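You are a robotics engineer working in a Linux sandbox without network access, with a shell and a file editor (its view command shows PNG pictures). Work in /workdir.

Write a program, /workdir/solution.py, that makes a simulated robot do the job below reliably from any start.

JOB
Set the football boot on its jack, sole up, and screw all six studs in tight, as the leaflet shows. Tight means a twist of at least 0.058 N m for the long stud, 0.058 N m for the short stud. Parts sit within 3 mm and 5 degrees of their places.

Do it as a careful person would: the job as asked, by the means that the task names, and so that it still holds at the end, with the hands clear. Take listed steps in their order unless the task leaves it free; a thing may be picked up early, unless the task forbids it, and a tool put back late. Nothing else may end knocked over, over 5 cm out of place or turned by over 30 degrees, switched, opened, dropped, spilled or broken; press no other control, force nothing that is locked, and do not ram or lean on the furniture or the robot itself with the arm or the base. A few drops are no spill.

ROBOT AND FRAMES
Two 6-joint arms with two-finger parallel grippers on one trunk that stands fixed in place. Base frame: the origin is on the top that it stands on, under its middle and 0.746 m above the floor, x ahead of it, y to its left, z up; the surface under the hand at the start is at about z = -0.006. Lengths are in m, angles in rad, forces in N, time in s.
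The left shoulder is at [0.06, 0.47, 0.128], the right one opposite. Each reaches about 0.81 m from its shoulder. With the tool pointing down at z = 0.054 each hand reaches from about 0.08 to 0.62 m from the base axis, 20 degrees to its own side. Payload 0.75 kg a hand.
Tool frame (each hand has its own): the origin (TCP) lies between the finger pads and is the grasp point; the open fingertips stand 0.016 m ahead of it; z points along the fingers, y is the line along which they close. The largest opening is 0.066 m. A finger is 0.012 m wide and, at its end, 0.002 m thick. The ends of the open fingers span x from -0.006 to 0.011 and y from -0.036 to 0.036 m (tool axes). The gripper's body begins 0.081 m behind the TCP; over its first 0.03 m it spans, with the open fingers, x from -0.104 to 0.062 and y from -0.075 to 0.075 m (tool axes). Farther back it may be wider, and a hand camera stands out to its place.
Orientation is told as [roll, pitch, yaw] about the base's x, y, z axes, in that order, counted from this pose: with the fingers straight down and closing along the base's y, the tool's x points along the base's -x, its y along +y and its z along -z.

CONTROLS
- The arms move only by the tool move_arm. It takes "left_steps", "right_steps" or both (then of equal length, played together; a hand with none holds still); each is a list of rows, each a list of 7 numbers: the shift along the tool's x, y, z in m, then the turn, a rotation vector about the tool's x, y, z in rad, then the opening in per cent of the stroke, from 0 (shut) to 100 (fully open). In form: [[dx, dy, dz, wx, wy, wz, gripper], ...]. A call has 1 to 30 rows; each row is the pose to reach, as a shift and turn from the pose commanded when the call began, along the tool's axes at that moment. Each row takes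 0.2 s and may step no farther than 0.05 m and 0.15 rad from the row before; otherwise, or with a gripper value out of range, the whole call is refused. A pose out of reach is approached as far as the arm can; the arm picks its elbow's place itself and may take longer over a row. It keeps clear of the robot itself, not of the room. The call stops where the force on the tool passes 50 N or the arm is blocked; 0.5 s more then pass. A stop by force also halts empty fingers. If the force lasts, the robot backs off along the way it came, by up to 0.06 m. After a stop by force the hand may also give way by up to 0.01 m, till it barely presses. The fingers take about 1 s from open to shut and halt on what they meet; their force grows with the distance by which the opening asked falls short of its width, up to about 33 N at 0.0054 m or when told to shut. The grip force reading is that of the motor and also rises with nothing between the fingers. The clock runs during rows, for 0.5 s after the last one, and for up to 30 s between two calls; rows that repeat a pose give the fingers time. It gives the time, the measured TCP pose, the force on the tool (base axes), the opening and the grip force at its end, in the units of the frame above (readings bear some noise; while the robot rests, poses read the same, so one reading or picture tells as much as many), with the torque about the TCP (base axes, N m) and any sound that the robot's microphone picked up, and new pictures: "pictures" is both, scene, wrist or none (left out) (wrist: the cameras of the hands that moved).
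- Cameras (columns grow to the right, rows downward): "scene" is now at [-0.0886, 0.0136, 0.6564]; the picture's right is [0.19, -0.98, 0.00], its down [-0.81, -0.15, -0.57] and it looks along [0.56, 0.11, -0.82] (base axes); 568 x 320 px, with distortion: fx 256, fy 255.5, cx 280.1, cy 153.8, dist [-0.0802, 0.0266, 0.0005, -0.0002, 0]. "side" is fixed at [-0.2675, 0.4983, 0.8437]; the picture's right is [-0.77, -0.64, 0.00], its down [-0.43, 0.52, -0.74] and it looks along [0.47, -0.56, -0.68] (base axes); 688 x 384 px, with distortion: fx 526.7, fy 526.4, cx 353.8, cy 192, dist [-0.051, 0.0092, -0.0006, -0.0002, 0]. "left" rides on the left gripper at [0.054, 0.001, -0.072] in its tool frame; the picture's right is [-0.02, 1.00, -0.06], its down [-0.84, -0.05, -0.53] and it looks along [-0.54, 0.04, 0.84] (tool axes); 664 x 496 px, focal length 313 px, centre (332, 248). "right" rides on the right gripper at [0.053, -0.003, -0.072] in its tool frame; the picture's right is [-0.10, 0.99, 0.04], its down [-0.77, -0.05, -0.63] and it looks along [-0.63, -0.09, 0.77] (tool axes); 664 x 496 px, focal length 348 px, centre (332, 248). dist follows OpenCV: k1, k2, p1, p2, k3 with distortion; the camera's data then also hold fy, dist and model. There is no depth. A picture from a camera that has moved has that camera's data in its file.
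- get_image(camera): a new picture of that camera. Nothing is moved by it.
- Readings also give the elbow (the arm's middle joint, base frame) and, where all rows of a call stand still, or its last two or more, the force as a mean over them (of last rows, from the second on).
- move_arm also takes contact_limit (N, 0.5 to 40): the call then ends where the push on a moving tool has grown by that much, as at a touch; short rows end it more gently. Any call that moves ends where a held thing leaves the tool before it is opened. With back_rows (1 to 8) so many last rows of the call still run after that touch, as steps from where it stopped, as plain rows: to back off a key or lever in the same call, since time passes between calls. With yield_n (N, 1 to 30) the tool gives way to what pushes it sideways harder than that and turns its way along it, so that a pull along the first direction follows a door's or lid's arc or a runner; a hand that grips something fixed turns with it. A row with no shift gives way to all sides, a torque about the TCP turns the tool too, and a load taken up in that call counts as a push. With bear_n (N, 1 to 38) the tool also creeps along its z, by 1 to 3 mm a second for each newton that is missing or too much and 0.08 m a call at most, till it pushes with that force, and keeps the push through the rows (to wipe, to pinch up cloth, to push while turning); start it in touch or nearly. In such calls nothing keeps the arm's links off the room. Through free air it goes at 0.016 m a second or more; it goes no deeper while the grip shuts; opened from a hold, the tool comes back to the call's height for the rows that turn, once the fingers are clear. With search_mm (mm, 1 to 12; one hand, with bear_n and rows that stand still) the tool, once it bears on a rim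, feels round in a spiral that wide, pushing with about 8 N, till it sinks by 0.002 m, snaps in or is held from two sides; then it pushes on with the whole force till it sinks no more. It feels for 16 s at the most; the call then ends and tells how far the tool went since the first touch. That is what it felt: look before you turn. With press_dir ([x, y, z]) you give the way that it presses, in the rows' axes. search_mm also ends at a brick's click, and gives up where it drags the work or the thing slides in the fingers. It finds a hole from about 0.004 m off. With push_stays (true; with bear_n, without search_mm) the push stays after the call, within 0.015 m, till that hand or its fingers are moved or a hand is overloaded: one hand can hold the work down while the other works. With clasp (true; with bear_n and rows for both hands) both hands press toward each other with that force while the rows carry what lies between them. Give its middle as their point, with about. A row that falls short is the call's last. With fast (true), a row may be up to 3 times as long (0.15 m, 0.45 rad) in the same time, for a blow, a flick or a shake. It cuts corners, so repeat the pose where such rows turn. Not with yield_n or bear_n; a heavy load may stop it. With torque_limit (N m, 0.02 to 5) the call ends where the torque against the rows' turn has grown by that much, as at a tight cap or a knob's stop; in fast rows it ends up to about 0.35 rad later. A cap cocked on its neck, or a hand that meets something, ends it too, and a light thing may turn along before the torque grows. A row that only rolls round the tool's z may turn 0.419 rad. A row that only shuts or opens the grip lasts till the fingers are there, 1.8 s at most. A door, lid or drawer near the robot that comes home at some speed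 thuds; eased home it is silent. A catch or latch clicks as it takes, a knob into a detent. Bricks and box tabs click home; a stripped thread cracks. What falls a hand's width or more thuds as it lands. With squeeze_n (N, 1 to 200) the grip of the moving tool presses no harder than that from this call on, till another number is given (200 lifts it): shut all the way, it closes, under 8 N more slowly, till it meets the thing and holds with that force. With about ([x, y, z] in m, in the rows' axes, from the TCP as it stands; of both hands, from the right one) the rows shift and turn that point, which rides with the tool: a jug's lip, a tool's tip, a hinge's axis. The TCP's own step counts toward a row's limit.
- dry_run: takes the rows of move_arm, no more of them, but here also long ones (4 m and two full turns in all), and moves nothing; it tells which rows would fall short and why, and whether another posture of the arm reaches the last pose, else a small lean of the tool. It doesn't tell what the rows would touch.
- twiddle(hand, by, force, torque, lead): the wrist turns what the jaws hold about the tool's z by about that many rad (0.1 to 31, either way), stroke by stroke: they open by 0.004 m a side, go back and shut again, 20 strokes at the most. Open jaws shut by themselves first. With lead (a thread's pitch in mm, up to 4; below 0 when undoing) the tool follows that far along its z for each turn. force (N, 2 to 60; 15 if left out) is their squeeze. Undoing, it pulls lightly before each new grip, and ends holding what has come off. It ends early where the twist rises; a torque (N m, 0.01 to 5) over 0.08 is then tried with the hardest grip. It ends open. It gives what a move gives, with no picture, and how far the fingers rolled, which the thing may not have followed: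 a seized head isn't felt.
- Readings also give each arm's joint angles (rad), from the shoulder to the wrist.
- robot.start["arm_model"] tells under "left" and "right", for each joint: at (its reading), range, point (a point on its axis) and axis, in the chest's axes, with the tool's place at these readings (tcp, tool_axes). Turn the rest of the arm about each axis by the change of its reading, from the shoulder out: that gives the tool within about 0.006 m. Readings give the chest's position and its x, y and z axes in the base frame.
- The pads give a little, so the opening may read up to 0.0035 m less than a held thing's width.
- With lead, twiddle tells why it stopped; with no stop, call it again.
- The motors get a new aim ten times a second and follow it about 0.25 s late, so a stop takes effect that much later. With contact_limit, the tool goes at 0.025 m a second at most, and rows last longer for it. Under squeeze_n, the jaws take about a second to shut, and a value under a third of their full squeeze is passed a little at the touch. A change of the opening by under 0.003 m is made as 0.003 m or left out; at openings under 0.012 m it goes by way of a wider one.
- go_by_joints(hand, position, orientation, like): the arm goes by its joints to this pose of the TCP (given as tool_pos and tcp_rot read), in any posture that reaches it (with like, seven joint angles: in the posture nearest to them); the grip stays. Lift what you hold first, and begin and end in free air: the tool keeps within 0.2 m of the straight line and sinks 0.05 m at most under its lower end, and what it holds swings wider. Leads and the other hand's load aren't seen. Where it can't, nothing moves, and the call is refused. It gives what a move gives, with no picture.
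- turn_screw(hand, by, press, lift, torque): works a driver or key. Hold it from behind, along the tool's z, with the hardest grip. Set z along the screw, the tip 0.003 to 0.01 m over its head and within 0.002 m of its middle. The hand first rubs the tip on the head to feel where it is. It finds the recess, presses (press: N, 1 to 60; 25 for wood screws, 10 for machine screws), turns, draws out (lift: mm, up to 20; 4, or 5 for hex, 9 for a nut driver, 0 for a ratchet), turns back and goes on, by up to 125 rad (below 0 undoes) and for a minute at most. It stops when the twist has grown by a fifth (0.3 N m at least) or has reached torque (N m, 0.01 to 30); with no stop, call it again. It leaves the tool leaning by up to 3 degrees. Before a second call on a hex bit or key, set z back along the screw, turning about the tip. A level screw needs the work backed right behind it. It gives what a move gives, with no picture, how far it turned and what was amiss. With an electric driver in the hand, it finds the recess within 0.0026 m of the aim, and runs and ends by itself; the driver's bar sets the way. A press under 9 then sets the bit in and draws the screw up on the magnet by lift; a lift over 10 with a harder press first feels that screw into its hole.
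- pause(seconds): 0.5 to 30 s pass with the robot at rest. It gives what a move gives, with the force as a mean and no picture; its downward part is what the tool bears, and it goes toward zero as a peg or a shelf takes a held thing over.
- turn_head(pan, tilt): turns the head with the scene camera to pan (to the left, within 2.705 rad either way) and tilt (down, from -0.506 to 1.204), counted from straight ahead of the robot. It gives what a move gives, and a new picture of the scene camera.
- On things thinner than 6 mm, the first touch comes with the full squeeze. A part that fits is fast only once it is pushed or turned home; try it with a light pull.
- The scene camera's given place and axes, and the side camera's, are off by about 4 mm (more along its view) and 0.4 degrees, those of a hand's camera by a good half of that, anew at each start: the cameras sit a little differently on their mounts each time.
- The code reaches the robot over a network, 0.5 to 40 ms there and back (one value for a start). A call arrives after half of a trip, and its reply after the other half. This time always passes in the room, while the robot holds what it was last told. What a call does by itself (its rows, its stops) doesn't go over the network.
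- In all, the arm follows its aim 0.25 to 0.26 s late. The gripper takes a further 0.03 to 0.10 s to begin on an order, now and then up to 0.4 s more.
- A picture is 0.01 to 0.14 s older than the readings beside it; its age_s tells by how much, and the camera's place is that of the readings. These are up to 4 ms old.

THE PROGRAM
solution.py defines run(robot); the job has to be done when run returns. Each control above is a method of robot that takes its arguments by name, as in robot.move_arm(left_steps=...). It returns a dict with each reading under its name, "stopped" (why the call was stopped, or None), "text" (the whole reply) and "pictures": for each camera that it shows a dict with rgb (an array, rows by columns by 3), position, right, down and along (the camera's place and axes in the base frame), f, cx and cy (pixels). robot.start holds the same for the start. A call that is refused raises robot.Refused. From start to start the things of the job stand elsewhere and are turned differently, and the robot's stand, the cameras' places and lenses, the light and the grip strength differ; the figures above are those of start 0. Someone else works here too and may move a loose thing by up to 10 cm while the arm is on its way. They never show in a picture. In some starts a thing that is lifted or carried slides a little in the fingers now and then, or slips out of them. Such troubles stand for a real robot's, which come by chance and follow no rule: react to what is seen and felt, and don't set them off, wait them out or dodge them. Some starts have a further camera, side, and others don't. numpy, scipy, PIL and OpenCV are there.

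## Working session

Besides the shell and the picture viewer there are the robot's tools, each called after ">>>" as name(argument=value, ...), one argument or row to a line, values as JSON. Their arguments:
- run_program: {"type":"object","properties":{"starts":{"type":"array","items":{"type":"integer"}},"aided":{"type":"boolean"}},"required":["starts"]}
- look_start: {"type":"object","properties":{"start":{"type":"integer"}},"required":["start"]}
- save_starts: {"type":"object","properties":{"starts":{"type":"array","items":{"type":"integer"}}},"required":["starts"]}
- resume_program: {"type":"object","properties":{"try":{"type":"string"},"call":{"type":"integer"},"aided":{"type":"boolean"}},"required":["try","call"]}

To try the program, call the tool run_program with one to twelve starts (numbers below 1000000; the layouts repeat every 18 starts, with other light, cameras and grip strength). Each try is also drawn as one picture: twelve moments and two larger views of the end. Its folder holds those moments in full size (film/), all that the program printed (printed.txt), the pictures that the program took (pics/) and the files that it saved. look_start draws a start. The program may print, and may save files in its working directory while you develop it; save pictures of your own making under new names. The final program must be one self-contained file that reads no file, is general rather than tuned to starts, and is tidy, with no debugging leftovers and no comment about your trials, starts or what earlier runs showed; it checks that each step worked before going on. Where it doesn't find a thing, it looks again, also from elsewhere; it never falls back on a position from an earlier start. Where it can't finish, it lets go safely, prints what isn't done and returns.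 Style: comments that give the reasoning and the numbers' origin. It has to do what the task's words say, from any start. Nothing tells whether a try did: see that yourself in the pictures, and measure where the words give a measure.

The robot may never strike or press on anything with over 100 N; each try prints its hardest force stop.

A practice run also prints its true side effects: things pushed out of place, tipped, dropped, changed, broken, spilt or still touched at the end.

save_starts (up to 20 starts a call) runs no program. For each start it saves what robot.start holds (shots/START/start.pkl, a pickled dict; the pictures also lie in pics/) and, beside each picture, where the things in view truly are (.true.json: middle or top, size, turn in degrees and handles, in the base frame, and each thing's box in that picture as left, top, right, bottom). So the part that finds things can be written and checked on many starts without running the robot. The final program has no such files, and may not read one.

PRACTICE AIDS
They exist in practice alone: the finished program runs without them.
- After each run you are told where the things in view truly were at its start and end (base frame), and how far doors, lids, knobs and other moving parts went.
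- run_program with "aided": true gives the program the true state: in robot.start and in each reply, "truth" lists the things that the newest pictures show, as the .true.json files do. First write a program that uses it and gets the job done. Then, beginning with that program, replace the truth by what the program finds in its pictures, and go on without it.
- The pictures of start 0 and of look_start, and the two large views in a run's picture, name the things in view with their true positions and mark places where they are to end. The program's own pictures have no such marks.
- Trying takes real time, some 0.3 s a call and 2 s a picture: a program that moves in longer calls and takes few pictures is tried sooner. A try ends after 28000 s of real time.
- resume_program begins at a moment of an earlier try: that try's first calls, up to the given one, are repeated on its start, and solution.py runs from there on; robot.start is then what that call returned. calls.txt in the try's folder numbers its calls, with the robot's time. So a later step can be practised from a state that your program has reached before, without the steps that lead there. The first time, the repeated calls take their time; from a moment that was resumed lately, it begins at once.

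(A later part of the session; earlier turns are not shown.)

```bash
cd /workdir && wc -l src/* && cat src/40_bench.py
```

```text
    24 src/00_head.py
   240 src/10_geometry.py
   294 src/20_arm.py
   199 src/30_view.py
   263 src/40_bench.py
   246 src/50_boot.py
   243 src/60_studs.py
   156 src/70_workshop.py
   279 src/80_mount.py
   312 src/84_fetch.py
   311 src/86_screw.py
    80 src/90_run.py
  2647 total
# ------------------------------------------------------------ jack and rack
# Sizes are in mm, measured in calibrated pictures of a set whose rack holes are 49 mm apart.
# Jack, rack, boot and studs share one scale, which is found with the calibration.
# The jack's frame: on the table under the middle of its plate, x toward the toe cradle.

PLATE, RACK = (93.2, 53.8, 9.8), (47.3, 71.7, 15.7)     # half length, half width, height
BOLTS = np.array([(x, y, 12.5) for x in (-78.3, 78.3) for y in (-39.2, 39.2)])
RACK_HOLES = np.array([(x, y, RACK[2]) for x in (-24.5, 24.5) for y in (-49, 0, 49)])
PIN = np.array([-46.7, 1.0, 48.3])                  # the pin's tip
SEAT = 31.0                                         # height of the shoulder under the pin
# The leaflet, in m: an A3 sheet that leans back from its lower edge.
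SHEET = np.array([(0, -0.21, 0), (0, 0.21, 0), (0.134, 0.21, 0.265), (0.134, -0.21, 0.265)])


def flat_poses(rows, height):
    """Level poses from rows of x, y and heading."""
    zero = np.zeros(len(rows))
    return varied(np.eye(4), np.column_stack([rows[:, :2], zero + height, zero, zero, rows[:, 2]]))


def mean_under(view, image, poses, points):
    places = points @ poses[:, :3, :3].transpose(0, 2, 1) + poses[:, None, :3, 3]
    return sample(image.astype(np.float32), view.project(places)).mean(1)


def rim(size, wider):
    x, y = size[0] + wider, size[1] + wider
    return outline([(x, y, size[2]), (-x, y, size[2]), (-x, -y, size[2]), (x, -y, size[2])],
                   10)[0] * MM


def warmth(rgb, table):
    """0 on the table, about 1 on wood and 2 on orange, whatever the colour cast."""
    return np.log((rgb + 8.0) / (table + 8.0)) @ [2, -1, -1]


def woodiness(view):
    return np.clip(warmth(view.rgb, table_colour(view)) / 0.7, 0, 1)


def table_colour(view):
    places = grid(np.arange(0.08, 0.42, 0.01), np.arange(-0.35, 0.35, 0.01), [0]).reshape(-1, 3)
    seen = view.sees(places)
    return np.median(view.colours(places[seen]) if seen.any() else view.rgb[0], 0)


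def fingertip_edges(opening):
    """The outline of both fingertips as the hand's own camera sees it."""
    lines = [((-7.1, 1.5, 2), (-2, 0, 16)), ((-2, 0, 16), (7.7, 0, 16)),
             ((7.7, 2.3, 16), (11.3, 7.05, 2))]
    return joined(outline((np.array(line) * MM + [0, opening / 2, 0]) * [1, sign, 1], MM, False)
                  for line in lines for sign in (1, -1))


def fingertip_offset(view):
    """How far the camera truly sits from its given place, told by the open fingertips."""
    edges, tool = fingertip_edges(view.width), view.camera @ inverse(view.bracket)

    def score(offsets, sigma=0.7):
        poses = varied(tool, np.column_stack([offsets, 0 * offsets]))
        return view.edge_match(poses, *edges, sigma).mean(1)

    offsets = grid(*[np.arange(-8, 8.1) * MM] * 3).reshape(-1, 3)
    best, _ = climb(lambda rows: score(rows, 1.5), offsets[np.argmax(score(offsets, 2.5))], [MM] * 3)
    return -climb(score, best, [0.3 * MM] * 3)[0]


class Bench:
    """Where jack, rack and leaflet stand; and the arms' errors, which are solved with them."""

    # What each unknown may be expected to be off by: an arm's errors, then `numbers`.
    ARM_SPREAD = np.array([0.03, 0.015, 0.02, 0.06, 0.06, 0.08, 0.005, 0.005]
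                          + [0.00025] * 3 + [0.005] * 3)
    SPREAD = np.array([0.012, 0.012, 0.006, 0.03, 0.04, 0.012, 0.003, 0.01])

    def __init__(self, arms):
        self.arms = arms
        self.numbers = self.guess = None    # jack x, y, z, heading; scale; rack x, y, heading
        self.leaflet = None
        self.sightings = {}                 # view: {landmark's index: pixel}
        self.camera_offsets = {arm: [] for arm in arms}

    @staticmethod
    def frames(numbers):
        jack = pose(rot_z(numbers[3]), numbers[:3])
        return jack, jack @ pose(rot_z(numbers[7]), [numbers[5], numbers[6], 0])

    jack = property(lambda self: self.frames(self.numbers)[0])
    rack = property(lambda self: self.frames(self.numbers)[1])
    table = property(lambda self: self.numbers[2])
    mm = property(lambda self: self.numbers[4] * MM)    # one of the model's mm, in m

    def landmarks(self, numbers):
        """The six rack holes, then the four bolts."""
        jack, rack = self.frames(numbers)
        mm = numbers[4] * MM
        return np.vstack([carry(rack, RACK_HOLES * mm), carry(jack, BOLTS * mm)])

    def ground(self, points):
        """The height of what a stud at these points would lie on: table, plate, rack or mounted
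        sole. Within 4 mm of a slab there is no room for it on the table."""
        height = np.full(np.shape(points)[:-1], self.table)
        for frame, size, rounding in ((self.jack, PLATE, 14), (self.rack, RACK, 6)):
            local = np.abs(carry(inverse(frame), points)[..., :2]) / self.mm
            beside = np.linalg.norm(np.maximum(local - size[:2] + rounding, 0), axis=-1) - rounding
            height = np.where(beside < 4, self.table + size[2] * self.mm, height)
        sole = self.table + (SEAT + LAST_TOP - SOLE[0, 2]) * self.mm
        return np.where(points[..., 2] > sole, sole, height)

    def sheet(self):
        """The leaflet and its stand; and a wall that may be right behind, square to the jack."""
        wall = pose(self.jack[:3, :3], self.leaflet[:3, 3])
        sheet = self.leaflet @ pose(axes_from(SHEET[3] - SHEET[0], [1, 0, 0]))
        return [box(sheet, [-0.006, -0.218, 0], [0.03, 0.218, 0.305]),
                box(self.leaflet, [0.05, -0.218, 0], [0.2, 0.218, 0.1]),
                box(self.leaflet, [0.1, -0.218, 0], [0.2, 0.218, 0.21]),
                box(wall, [-2, 0.2, -1], [2, 1, 2])]

    def solids(self):
        base = np.eye(4)
        # The trunk with its leaning mast, and the arms' feet.
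        solids = [box(base, [-0.06, -0.06, 0], [0.06, 0.06, 0.1], 0.06),
                  rod([0, 0, 0.05], [-0.15, 0, 0.45], 0.04)]
        for shoulder in SHOULDER.values():
            solids += [box(shift(shoulder), [-0.22, -0.115, -0.14], [0.125, 0.115, -0.105]),
                       box(shift(shoulder), [-0.09, -0.09, -0.14], [0.09, 0.09, 0.04], 0.09)]
        if self.numbers is None:
            return solids + [box(base, [-1, -1, -1], [1, 1, 0.02]),
                             box(base, [0.05, -0.35, 0], [0.8, 0.4, 0.12])]
        solids.append(box(base, [-1, -1, -1], [1, 1, self.table]))
        if self.leaflet is not None:
            solids += self.sheet()
        jack, mm = self.jack, self.mm
        parts = [(jack, (-PLATE[0], -PLATE[1], -9), PLATE, 14),
                 (self.rack, (-RACK[0], -RACK[1], -9), RACK, 6),
                 (jack, (50, -17, 0), (63, 6, 64), 0),          # the cradle's post,
                 (jack, (50, -50, 62), (63, 40, 71), 0),        # its bar
                 (jack, (50, -50, 62), (63, -43, 101), 0),      # and its cheeks
                 (jack, (50, 33, 62), (63, 40, 101), 0)]
        cone = jack @ shift(PIN * [1, 1, 0] * mm)
        parts += [(cone, (-radius, -radius, 0), (radius, radius, top), radius)
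                  for radius, top in ((20, 15), (17, 22), (14, SEAT), (4, PIN[2]))]
        return solids + [box(frame, np.array(low) * mm, np.array(high) * mm, rounding * mm)
                         for frame, low, high, rounding in parts]

    def find_roughly(self, view):
        """Jack and rack in the head's picture: a dark slab with a wooden one beside it."""
        table = table_colour(view)
        wood = woodiness(view)
        dark = np.clip(2 * np.log((table[1] + 8) / (view.rgb[..., 1] + 8.0)), -0.5, 1)
        dark *= (1 - wood) * ~is_blue(view.rgb)

        def slab(image, size, rows, width):
            poses = flat_poses(rows, -0.005)
            return (mean_under(view, image, poses, rim(size, -width))
                    - mean_under(view, image, poses, rim(size, width)))

        rows = grid(np.arange(0.08, 0.56, 0.015), np.arange(-0.45, 0.45, 0.015),
                    np.arange(0, math.pi, 0.2)).reshape(-1, 3)
        rack, rack_fit = climb(lambda rows: slab(wood, RACK, rows, 3) + slab(wood, RACK, rows, 7),
                               rows[np.argmax(slab(wood, RACK, rows, 14))], [0.007, 0.007, 0.1], 12)
        rows = np.array([(*(rack[:2] - apart * rot_z(way)[:2, 0]), way)
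                         for way in (rack[2], rack[2] - math.pi)
                         for apart in np.arange(0.14, 0.3, 0.005)])
        jack, jack_fit = climb(lambda rows: slab(dark, PLATE, rows, 4) + slab(dark, PLATE, rows, 8),
                               rows[np.argmax(slab(dark, PLATE, rows, 10))], [0.004, 0.004, 0.02])
        if rack_fit < 0.7 or jack_fit < 0.2:
            return False
        self.guess = np.array([*jack[:2], -0.005, jack[2], 0.98, length((rack - jack)[:2]), 0, 0])
        self.numbers = self.guess.copy()
        return True

    def find_leaflet(self, view):
        """The leaflet in the head's picture: far more red light than the green table gives."""
        white = np.clip(np.log((view.rgb[..., 0] + 8.0) / (table_colour(view)[0] + 8)) / 0.45, 0, 1)
        edge = outline(SHEET, 0.025)[0]
        outward = unit(edge - SHEET.mean(0))

        def score(rows, width):
            poses = flat_poses(rows, self.table)
            return (mean_under(view, white, poses, edge - width * outward)
                    - mean_under(view, white, poses, edge + width * outward))

        rows = grid(np.arange(0.24, 0.7, 0.02), np.arange(-0.4, 0.4, 0.02),
                    np.arange(-0.9, 0.9, 0.1)).reshape(-1, 3)
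        starts = rows[np.argsort(-score(rows, 0.02))[:4]]
        best, fit = max((climb(lambda rows: score(rows, 0.004) + score(rows, 0.01), start,
                               [0.012, 0.012, 0.05], 10) for start in starts), key=itemgetter(1))
        if fit > 0.6:
            self.leaflet = flat_poses(best[None], self.table)[0]
        return fit > 0.6

    def note_holes(self, view, reach):
        """Pick the rack's holes out of a picture whose camera may point well off."""
        holes = self.landmarks(self.numbers)[:6]
        radius = 2.5 * MM * view.pixels_per_m(holes.mean(0))
        wood = blur(woodiness(view), 3 * radius)
        spots = view.spots(-np.log(view.rgb[..., 0] + 20.0), radius * np.array([0.6, 0.9, 1.3]),
                           np.where(wood > 0.6, 0.08, np.inf))
        pairs = match_pattern(view, holes, spots, reach, 3 + 25 * reach)
        # The pattern, slid on by one hole, would still match four.
        if len(pairs) >= 5:
            self.sightings[view] = pairs
            self.camera_offsets[view.arm].append(fingertip_offset(view))
        return len(pairs) >= 5

    def note_landmarks(self, view, reach, solids):
        """Find each landmark exactly, within this many pixels of where it is expected."""
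        view.place(view.arm.errors)
        shapes = [ring(2.55)] * 6 + [ring(5.3, corners=6, phase=math.pi / 2)] * 4
        places = self.landmarks(self.numbers)
        found = {}
        for index, (place, shape) in enumerate(zip(places, shapes)):
            if view.sees(place + ring(5, 0.5, 6) * MM, solids).all():
                pixel, fit = find_shape(view, pose(self.jack[:3, :3], place),
                                        outline(shape * self.mm, 0.7 * MM), reach)
                if fit > (0.36 if reach > 2 else 0.25):
                    found[index] = pixel
        self.sightings[view] = found

    def misses(self, view, errors, places):
        view.place(errors)
        seen = self.sightings[view]
        # A bolt's shiny head is found less exactly than a hole.
        weights = np.where(np.array(list(seen)) < 6, 1, 0.5)[:, None]
        return (weights * (view.project(places[list(seen)]) - list(seen.values()))).ravel()

    def solve(self, rounds=4):
        """Adjust the arms' errors and the bench to all sightings; gives the median miss in px."""
        spread = np.r_[np.tile(self.ARM_SPREAD, 2), self.SPREAD]
        prior = np.r_[np.zeros(28), self.guess]
        for k, arm in enumerate(self.arms):
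            if self.camera_offsets[arm]:
                prior[14 * k + 8:14 * k + 11] = np.median(self.camera_offsets[arm], 0)
        x = np.r_[self.arms[0].errors, self.arms[1].errors, self.numbers]
        # The fingertips fix where the camera is as seen from them, 0.1 m along its view, so
        # a turn of the camera has to come with the matching shift.
        mixing = np.eye(36)
        for k in (0, 14):
            mixing[k + 8:k + 11, k + 11:k + 14] = np.cross(np.eye(3), [-0.05, 0, 0.085]).T
        weighted = mixing / spread[:, None]
        for count in range(rounds):
            normal, slope, all_misses = weighted.T @ weighted, weighted.T @ weighted @ (x - prior), []
            places = self.landmarks(x[28:])
            nudged = [self.landmarks(x[28:] + 1e-5 * step) for step in np.eye(8)]
            for view in filter(self.sightings.get, self.sightings):
                own = 14 * self.arms.index(view.arm) + np.arange(14)
                columns = [self.misses(view, x[own] + 1e-5 * step, places) for step in np.eye(14)]
                columns += [self.misses(view, x[own], others) for others in nudged]
                miss = self.misses(view, x[own], places)
                jacobian, used = (np.array(columns) - miss).T / 1e-5, np.r_[own, 28:36]
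                # Good sightings agree to 0.3 px; wild ones lose their weight round by round.
                weights = 1 / 0.3 ** 2 / (1 + (miss / max(0.7, 20 / 5 ** count)) ** 2)
                normal[np.ix_(used, used)] += jacobian.T @ (weights[:, None] * jacobian)
                slope[used] += jacobian.T @ (weights * miss)
                all_misses += list(np.abs(miss))
            x = x - np.linalg.solve(normal, slope)
        self.arms[0].errors, self.arms[1].errors, self.numbers = x[:14], x[14:28], x[28:]
        for view in self.sightings:
            view.place(view.arm.errors)
        return float(np.median(all_misses)) if all_misses else math.inf
```

```bash
cd /workdir && cat src/70_workshop.py && cat dev/t67.py
```

```text
# -------------------------------------------------------------- the workshop

class Workshop:
    """The robot, all that it knows of the things before it, and its ways of looking."""

    def __init__(self, robot):
        self.robot = robot
        self.left, self.right = self.arms = [Arm(robot, side, self.obstacles)
                                             for side in ("left", "right")]
        self.left.other, self.right.other = self.right, self.left
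        self.brackets = {arm: View(robot.start["pictures"][arm.side], arm).bracket
                         for arm in self.arms}
        self.bench = Bench(self.arms)
        self.boot = None        # the boot's pose while it rests somewhere
        self.seated = False     # whether it was last seen sitting on its jack
        self.studs = []         # those that lie or stand at a known place
        self.in_hand = None     # the stud that is being carried
        self.leads = []         # where a stud was last seen before it got away
        self.blanks = []        # where one was looked for in vain
        self.misses = []        # where the fingers tried for one and did not lift it
        self.setbacks = 0       # failed tries at the present step

    def nearest_arm(self, place):
        """The arm to look or work at a place with; the other one makes way."""
        arm = min(self.arms, key=lambda arm: length(place - SHOULDER[arm.side])
                  + 0.3 * length(place - arm.tool[:3, 3]))
        arm.other.park()
        return arm

    def lose(self, stud):
        """This stud is no longer known to be where it was."""
        self.studs.remove(stud)
        self.leads.append(stud.place.copy())

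    def furniture(self):
        boot = [] if self.boot is None else boot_solids(self.boot, self.bench.mm)
        return self.bench.solids() + boot

    def things(self, but=None, boot=True):
        return ((self.furniture() if boot else self.bench.solids())
                + [stud.solid() for stud in self.studs if stud is not but])

    def obstacles(self, arm):
        return self.things() + arm.other.solids(arm.other.q)

    def picture(self, arm):
        return View(self.robot.get_image(camera=arm.side)["pictures"][arm.side], arm)

    def overview(self, pan=0.0, tilt=0.98):
        return View(self.robot.turn_head(pan=pan, tilt=tilt)["pictures"]["scene"])

    def viewpoints(self, arm, target, distances, slant, count=500, toward=-UP):
        """Reachable tool poses, with their joints, from which the camera has the target a
        little beyond its fingertips, looking at most `slant` off the given direction."""
        eye = self.brackets[arm][:3, 3]
        sight = axes_from([0.005, 0, 0.02] - eye, [1, 0, 0])
        middle = axes_from(toward, [1, 0.1, 0.1])
        found = []
        for _ in range(count):
            side, spin = RANDOM.uniform(-math.pi, math.pi, 2)
            looking = middle @ rot_z(side) @ rot_y(slant * RANDOM.uniform() ** 0.7) @ rot_z(spin)
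            tool = pose(looking @ sight.T, target - RANDOM.uniform(*distances) * looking[:, 2])
            tool = tool @ shift(-eye)
            q = joints_for(arm.side, tool)
            if in_range(q):
                found.append((tool, q))
        return found

    def in_sight(self, arm, tool, points, solids):
        """Which points the hand's camera would see from this tool pose, fingers open."""
        camera = tool @ self.brackets[arm]
        x, y, z = carry(inverse(camera), points).T
        # Above the fingertips the whole width is free, below them only the gap.
        framed = (np.abs(y) < 0.58 * z) & (np.abs(x) < np.where(y < -0.25 * z, 0.8, 0.25) * z)
        return framed & ~solids.hide(camera[:3, 3], points)

    def look_at(self, arm, points, distances, slant=0.7, toward=-UP):
        """A picture of these points from a clear viewpoint: near, square on and easy to reach."""
        solids, balls = arm.surroundings(OPEN)
        hiding, target = Solids(self.furniture()), points.mean(0)

        def cost(choice):
            tool, q = choice
            sight = target - carry(tool, self.brackets[arm][:3, 3])
            return (10 * (1 - self.in_sight(arm, tool, points, hiding).mean()) + 20 * length(sight)
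                    + 2 * angle_between(sight, toward) + 0.5 * length(q - arm.q) + awkwardness(q))

        for tool, q in sorted(self.viewpoints(arm, target, distances, slant, 1500, toward), key=cost):
            if arm.clearance(q, solids, balls) > arm.margin:
                arm.travel(tool, OPEN)
                return self.picture(arm)
        raise Trouble(f"the {arm.side} hand has nowhere to look from")

    def calibrate(self, arm, wanted=6):
        """Look at holes and bolts from very different postures and solve for the arm's errors."""
        bench, taken, views = self.bench, [], []
        for _ in range(wanted + 6):
            marks = bench.landmarks(bench.numbers) + MM * UP
            solids, balls = arm.surroundings(OPEN)

            def worth(choice):
                tool, q = choice
                seen = self.in_sight(arm, tool, marks, solids)
                novelty = min((length((q - other) * [2, 2, 1.5, 1, 1, 0.5]) for other in taken),
                              default=-length(q - arm.q))
                return 3 * seen[:6].all() + 0.2 * seen.sum() + novelty - awkwardness(q)

            choices = [choice for part in (0.15, 0.35, 0.5) for choice in self.viewpoints(
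                arm, between(bench.rack, bench.jack, part)[:3, 3], (0.2, 0.4), 0.85)]
            # Till it is calibrated, the hand may be 15 mm and 8 degrees from where it is read.
            tool, q = next((choice for choice in sorted(choices, key=worth, reverse=True)
                            if arm.clearance(choice[1], solids, balls) > arm.margin + 0.015),
                           (None, None))
            if tool is None:
                continue
            arm.travel(tool, OPEN)
            taken.append(q)
            view = self.picture(arm)
            if bench.note_holes(view, 0.2 if len(views) < 2 else 0.08):
                bench.solve()
                holes = bench.sightings[view]
                bench.note_landmarks(view, 12, solids)
                bench.sightings[view] = holes | bench.sightings[view]
                bench.solve()
                views.append(view)
            if len(views) == wanted:
                arm.margin = 0.015
                return views
        raise Trouble(f"the {arm.side} hand's camera does not make out the rack's holes")

    def get_bearings(self):
        """Find jack, rack and leaflet and calibrate both arms; gives the pictures taken."""
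        for arm in self.arms:
            arm.park()
            arm.forget_errors()
        self.bench = Bench(self.arms)
        for pan, tilt in ((0, 0.98), (-0.3, 0.9), (0.3, 1.05)):
            overview = self.overview(pan, tilt)
            if self.bench.find_roughly(overview) and self.bench.find_leaflet(overview):
                break
        if self.bench.numbers is None:
            raise Trouble("jack and rack are not to be seen")
        self.boot = find_boot([overview], self.bench)[0]
        views = []
        for arm in (self.right, self.left):
            arm.other.park()
            views += self.calibrate(arm)
        for reach in (6, 2):
            for view in views:
                self.bench.note_landmarks(view, reach, Solids(self.furniture()))
            miss = self.bench.solve(6)
        if miss > 0.8:
            raise Trouble("the arms' calibration does not agree with the pictures")
        return views + [overview]


from off import *
import glob
np.set_printoptions(precision=1)
rows=[]
for d in sorted(glob.glob('../runs/03[2-9]_*')+glob.glob('../runs/040_*')+glob.glob('../runs/051_*')):
    try: S=pickle.load(open(d+'/state.pkl','rb'))
    except Exception: continue
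    if not S['sight']: continue
    n,g=S['numbers'],S['guess']; c=np.bincount([k for s in S['sight'].values() for k in s],minlength=10)
    rows.append((int(d.split('start')[1])%18,d.split('/')[-1],(n-g)[[0,1,3,5]]*1e3,n[5:]*1e3,c[6:]))
print(len(rows))
for r in sorted(rows,key=lambda r:r[4].sum())[:8]: print(*r)
print()
for r in sorted(rows,key=lambda r:-abs(r[2][2]))[:6]: print(*r)
print()
for r in rows:
    if r[0]==9: print(*r)
a=np.array([r[3] for r in rows]); print(np.percentile(a,[0,2,50,98,100],axis=0))
```

```bash
cd /workdir && cat src/90_run.py src/00_head.py && cat dev/t25.py dev/ed.py dev/off.py
```

```text
# ------------------------------------------------------------------ the job

def clear_jack(shop):
    """Lay out the studs that the boot would cover, or that lie awkwardly."""
    find_missing(shop)
    settled = []
    for _ in range(20):
        stud = next((stud for stud in shop.studs if stud not in settled), None)
        if stud is None:
            break
        if is_handy(shop, stud) or not move_stud(shop, stud):
            settled.append(stud)


def take_stock(shop):
    """After a mishap: fingers that meet have lost their load; a stud still held is laid down."""
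    for arm in shop.arms:
        if not arm.opening and arm.grip(0) < 0.003:
            arm.grip(ASTRIDE)
            shop.in_hand = None
        if shop.in_hand and arm.held is not None:
            lay_down(shop, arm)


def keep_trying(shop, step, *arguments, tries=8):
    for count in range(tries):
        shop.setbacks = count
        try:
            take_stock(shop)
            return step(shop, *arguments)
        except (Trouble, shop.robot.Refused) as trouble:
            note("TROUBLE", trouble)
            reason = trouble
    raise Trouble(reason)


def work(shop):
    if not shop.seated:
        keep_trying(shop, clear_jack)
        checkpoint(shop, "cleared")
        keep_trying(shop, mount_boot, tries=12)
    for kind in KINDS[sum(stud.tight for stud in shop.studs):]:
        checkpoint(shop, "next stud")
        keep_trying(shop, fit_stud, kind)
    keep_trying(shop, mount_boot)       # a last look that the work has not shifted it


def withdraw(shop, arm):
    """Set down on the table what the hand may still hold, and take it out of the way."""
    if arm.held is not None:
        solids, balls = Solids(shop.things()), np.vstack([hand_balls(OPEN), arm.load])
        height = shop.bench.table + np.max(balls[:, 2] + balls[:, 3]) + MM
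        rows = grid(np.arange(0.1, 0.45, 0.04), np.arange(-0.5, 0.5, 0.04), range(6)).reshape(-1, 3)
        choice = cheapest((length(tool - arm.tool) + arm.effort([tool, raised(tool, 0.05)], solids, balls),
                           tool) for tool in flat_poses(rows, height) @ pose(rot_y(math.pi)))
        if choice is None:
            raise Trouble("there is no free place on the table")
        arm.travel(raised(choice[0], 0.05))
        arm.line(choice[0], 0.005, free=False)
        arm.grip(OPEN)
        arm.line(raised(arm.tool, 0.08))
    arm.park()


def run(robot):
    shop = Workshop(robot)
    try:
        survey(shop, keep_trying(shop, Workshop.get_bearings, tries=3))
        checkpoint(shop, "surveyed")
        work(shop)
        print("Done: the boot sits on its jack and all six studs are tight.")
    except Trouble as trouble:
        print(f"Not done, because {trouble}: the boot is {'' if shop.seated else 'not '}on its jack, "
              f"and {len(KINDS) - sum(stud.tight for stud in shop.studs)} studs are not tight.")
    shop.in_hand = None     # it need no longer be laid where it is easy to fetch
    for arm in sorted(shop.arms, key=lambda arm: arm.held is not None):
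        try:
            keep_trying(shop, withdraw, arm, tries=3)
        except Trouble as trouble:
            print(f"The {arm.side} hand is not clear, because {trouble}.")
"""Set the football boot on its jack, sole up, and screw its six studs in tight."""

import functools
import itertools
import math
from operator import itemgetter

import cv2
import numpy as np
from scipy import ndimage
from scipy.linalg import block_diag
from scipy.optimize import least_squares
from scipy.spatial.transform import Rotation

MM = 0.001
UP = np.array([0.0, 0.0, 1.0])
LEVEL = np.eye(3)[:2]
RANDOM = np.random.default_rng(0)


class Trouble(Exception):
    """A step did not work; the message says which."""


from off import *
import glob,multiprocessing as mp
cv2.setNumThreads(1)
def resolve(run):
    w,V,S=load(run); b=w.bench; w.boot=V[5].boot; m=b.solve(6)
    for reach in (6,2):
        for v in list(b.sightings): b.note_landmarks(v,reach,Solids(w.furniture()))
        m=b.solve(6)
    for v in V:
        if v.arm: v.place(v.arm.errors)
    return w,V,S,m
def one(r):
    w,V,S,m=resolve(r[8:]); b=w.bench; tb=[t for t in V[2].truth if 'boot' in t['name']][0]
    print(r[17:],'miss %.2f s%.3f/%.3f z%.1f/%.0f'%(m,b.numbers[4],tb['size'][0]/.182,b.table*1e3,tb['foot_top_z'][0]*1e3),*['| %s'%np.round(a.errors[[6,7,11,12,13]]*1e3,1) for a in w.arms],b.numbers[6:]*1e3,flush=True)
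if __name__=='__main__':
    with mp.Pool(2) as p: p.map(one,sorted(glob.glob('../runs/026_*')))
def sub(f,a,b,n=1):
    f='/workdir/'+f; s=open(f).read(); assert s.count(a)>=1,(f,a)
    assert n==0 or s.count(a)==1,('many',f,a); open(f,'w').write(s.replace(a,b))
def app(f,t): open('/workdir/'+f,'a').write(t)
def cut(f,a,b,new):
    """replace from the start of a up to (not including) b"""
    f='/workdir/'+f; s=open(f).read(); i=s.index(a); j=s.index(b,i+1) if b else len(s); open(f,'w').write(s[:i]+new+s[j:])
# offline: rebuild a Workshop and its views from a run directory
import sys,pickle,os; sys.path.insert(0,'/workdir')
from sol import *
import sol
np.set_printoptions(precision=2,suppress=True,linewidth=200)
class FakeRobot:
    def __init__(s,start): s.start=start
def load(run,name='state.pkl'):
    d='/workdir/runs/'+run; S=pickle.load(open(d+'/'+name,'rb'))
    w=Workshop(FakeRobot(pickle.load(open('/workdir/shots/0/start.pkl','rb'))))
    for a,e,b,o in zip(w.arms,S['errors'],S['brackets'],S['offs']): a.errors=e; w.brackets[a]=b; w.bench.camera_offsets[a]=o
    w.bench.numbers,w.bench.guess,w.bench.leaflet,w.boot=S['numbers'],S['guess'],S['leaflet'],S['boot']
    V=[]
    for k,p in enumerate(S['pics']):
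        arm=p['side'] and getattr(w,p['side'])
        if arm: arm.read(p['reply'])
        f=d+'/v%03d.png'%k
        v=View(dict(p['pic'],rgb=cv2.imread(f)[...,::-1]),arm); v.no=k; v.truth=p['truth']; v.call=p['call']; v.note=p.get('note') or []; v.boot=p.get('boot'); v.held=p.get('held'); v.studs=p.get('studs'); V.append(v)
    w.bench.sightings={V[k]:s for k,s in S['sight'].items() if k<len(V)}
    return w,V,S
def ortho(v,o,ex,ey,xr,yr,s=4,grid=10,gamma=0.65):
    xs=np.arange(xr[0],xr[1],1/s); ys=np.arange(yr[1],yr[0],-1/s); gx,gy=np.meshgrid(xs,ys)
    P=np.asarray(o)+gx[...,None]*np.asarray(ex)/1e3+gy[...,None]*np.asarray(ey)/1e3; uv=v.project(P).astype(np.float32)-.5
    im=cv2.remap(v.rgb[...,::-1].copy(),uv[...,0],uv[...,1],cv2.INTER_CUBIC); im=(255*(im/255.)**gamma).astype(np.uint8)
    for x in range(int(np.ceil(xr[0]/grid))*grid,xr[1],grid):
        for y in range(int(np.ceil(yr[0]/grid))*grid,yr[1],grid): cv2.drawMarker(im,(int((x-xr[0])*s),int((yr[1]-y)*s)),(0,255,255) if x and y else (0,0,255),0,3)
        if x%(2*grid)==0: cv2.putText(im,str(x),(int((x-xr[0])*s)-8,10),0,0.35,(255,255,255))
    for y in range(int(np.ceil(yr[0]/grid))*grid,yr[1],grid): cv2.putText(im,str(y),(0,int((yr[1]-y)*s)+3),0,0.35,(255,255,255))
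    return im
def tile(ims,cols,out='/workdir/dev/v.png'):
    if os.path.exists(out): os.remove(out)
    h=max(i.shape[0] for i in ims); w=max(i.shape[1] for i in ims); M=np.zeros(((len(ims)+cols-1)//cols*h,cols*w,3),np.uint8)
    for k,i in enumerate(ims): M[k//cols*h:k//cols*h+i.shape[0],k%cols*w:k%cols*w+i.shape[1]]=i
    cv2.imwrite(out,M)
def crop(v,p,half=None,size=240,pts=(),label='',gamma=0.7):
    c=v.project(p); half=half or max(12,0.02*v.pixels_per_m(p)); s=size/2/half
    g=(np.arange(size)+.5)/s-half; uv=(np.stack(np.meshgrid(g,g),-1)+c-.5).astype(np.float32)
    im=cv2.remap(v.rgb[...,::-1].copy(),uv,None,cv2.INTER_CUBIC); im=(255*(im/255.)**gamma).astype(np.uint8)
    for P,col in zip(pts,((255,0,255),(0,255,255),(255,255,0))):
        for u in (v.project(P).reshape(-1,2)-c+half)*s:
            if np.abs(u).max()<5000: cv2.circle(im,(int(u[0]),int(u[1])),0 if len(P)>30 else 2,col,-1)
    cv2.putText(im,'%s %s'%(v.no,label),(2,11),0,0.4,(0,255,255)); return im
def note(*a): pass
sol.note=note
if os.path.exists('/workdir/dev/v.png'): os.remove('/workdir/dev/v.png')
def cp(run,call):
    class U(pickle.Unpickler):
        def persistent_load(s,i): return None if i=='robot' else getattr(sol,i[6:])
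    return U(open('/workdir/runs/%s/cp%d.pkl'%(run,call),'rb')).load()
def put(arm,tool):
    q=joints_for(arm.side,tool); arm.q_read=q-Arm.joint_error(q-arm.errors[:6],arm.errors)
def studs_of(S): 
    out=[]
    for d in S:
        s=Stud(d['kind'],d['frame'],d['mm']); s.__dict__.update(d); out.append(s)
    return out
```

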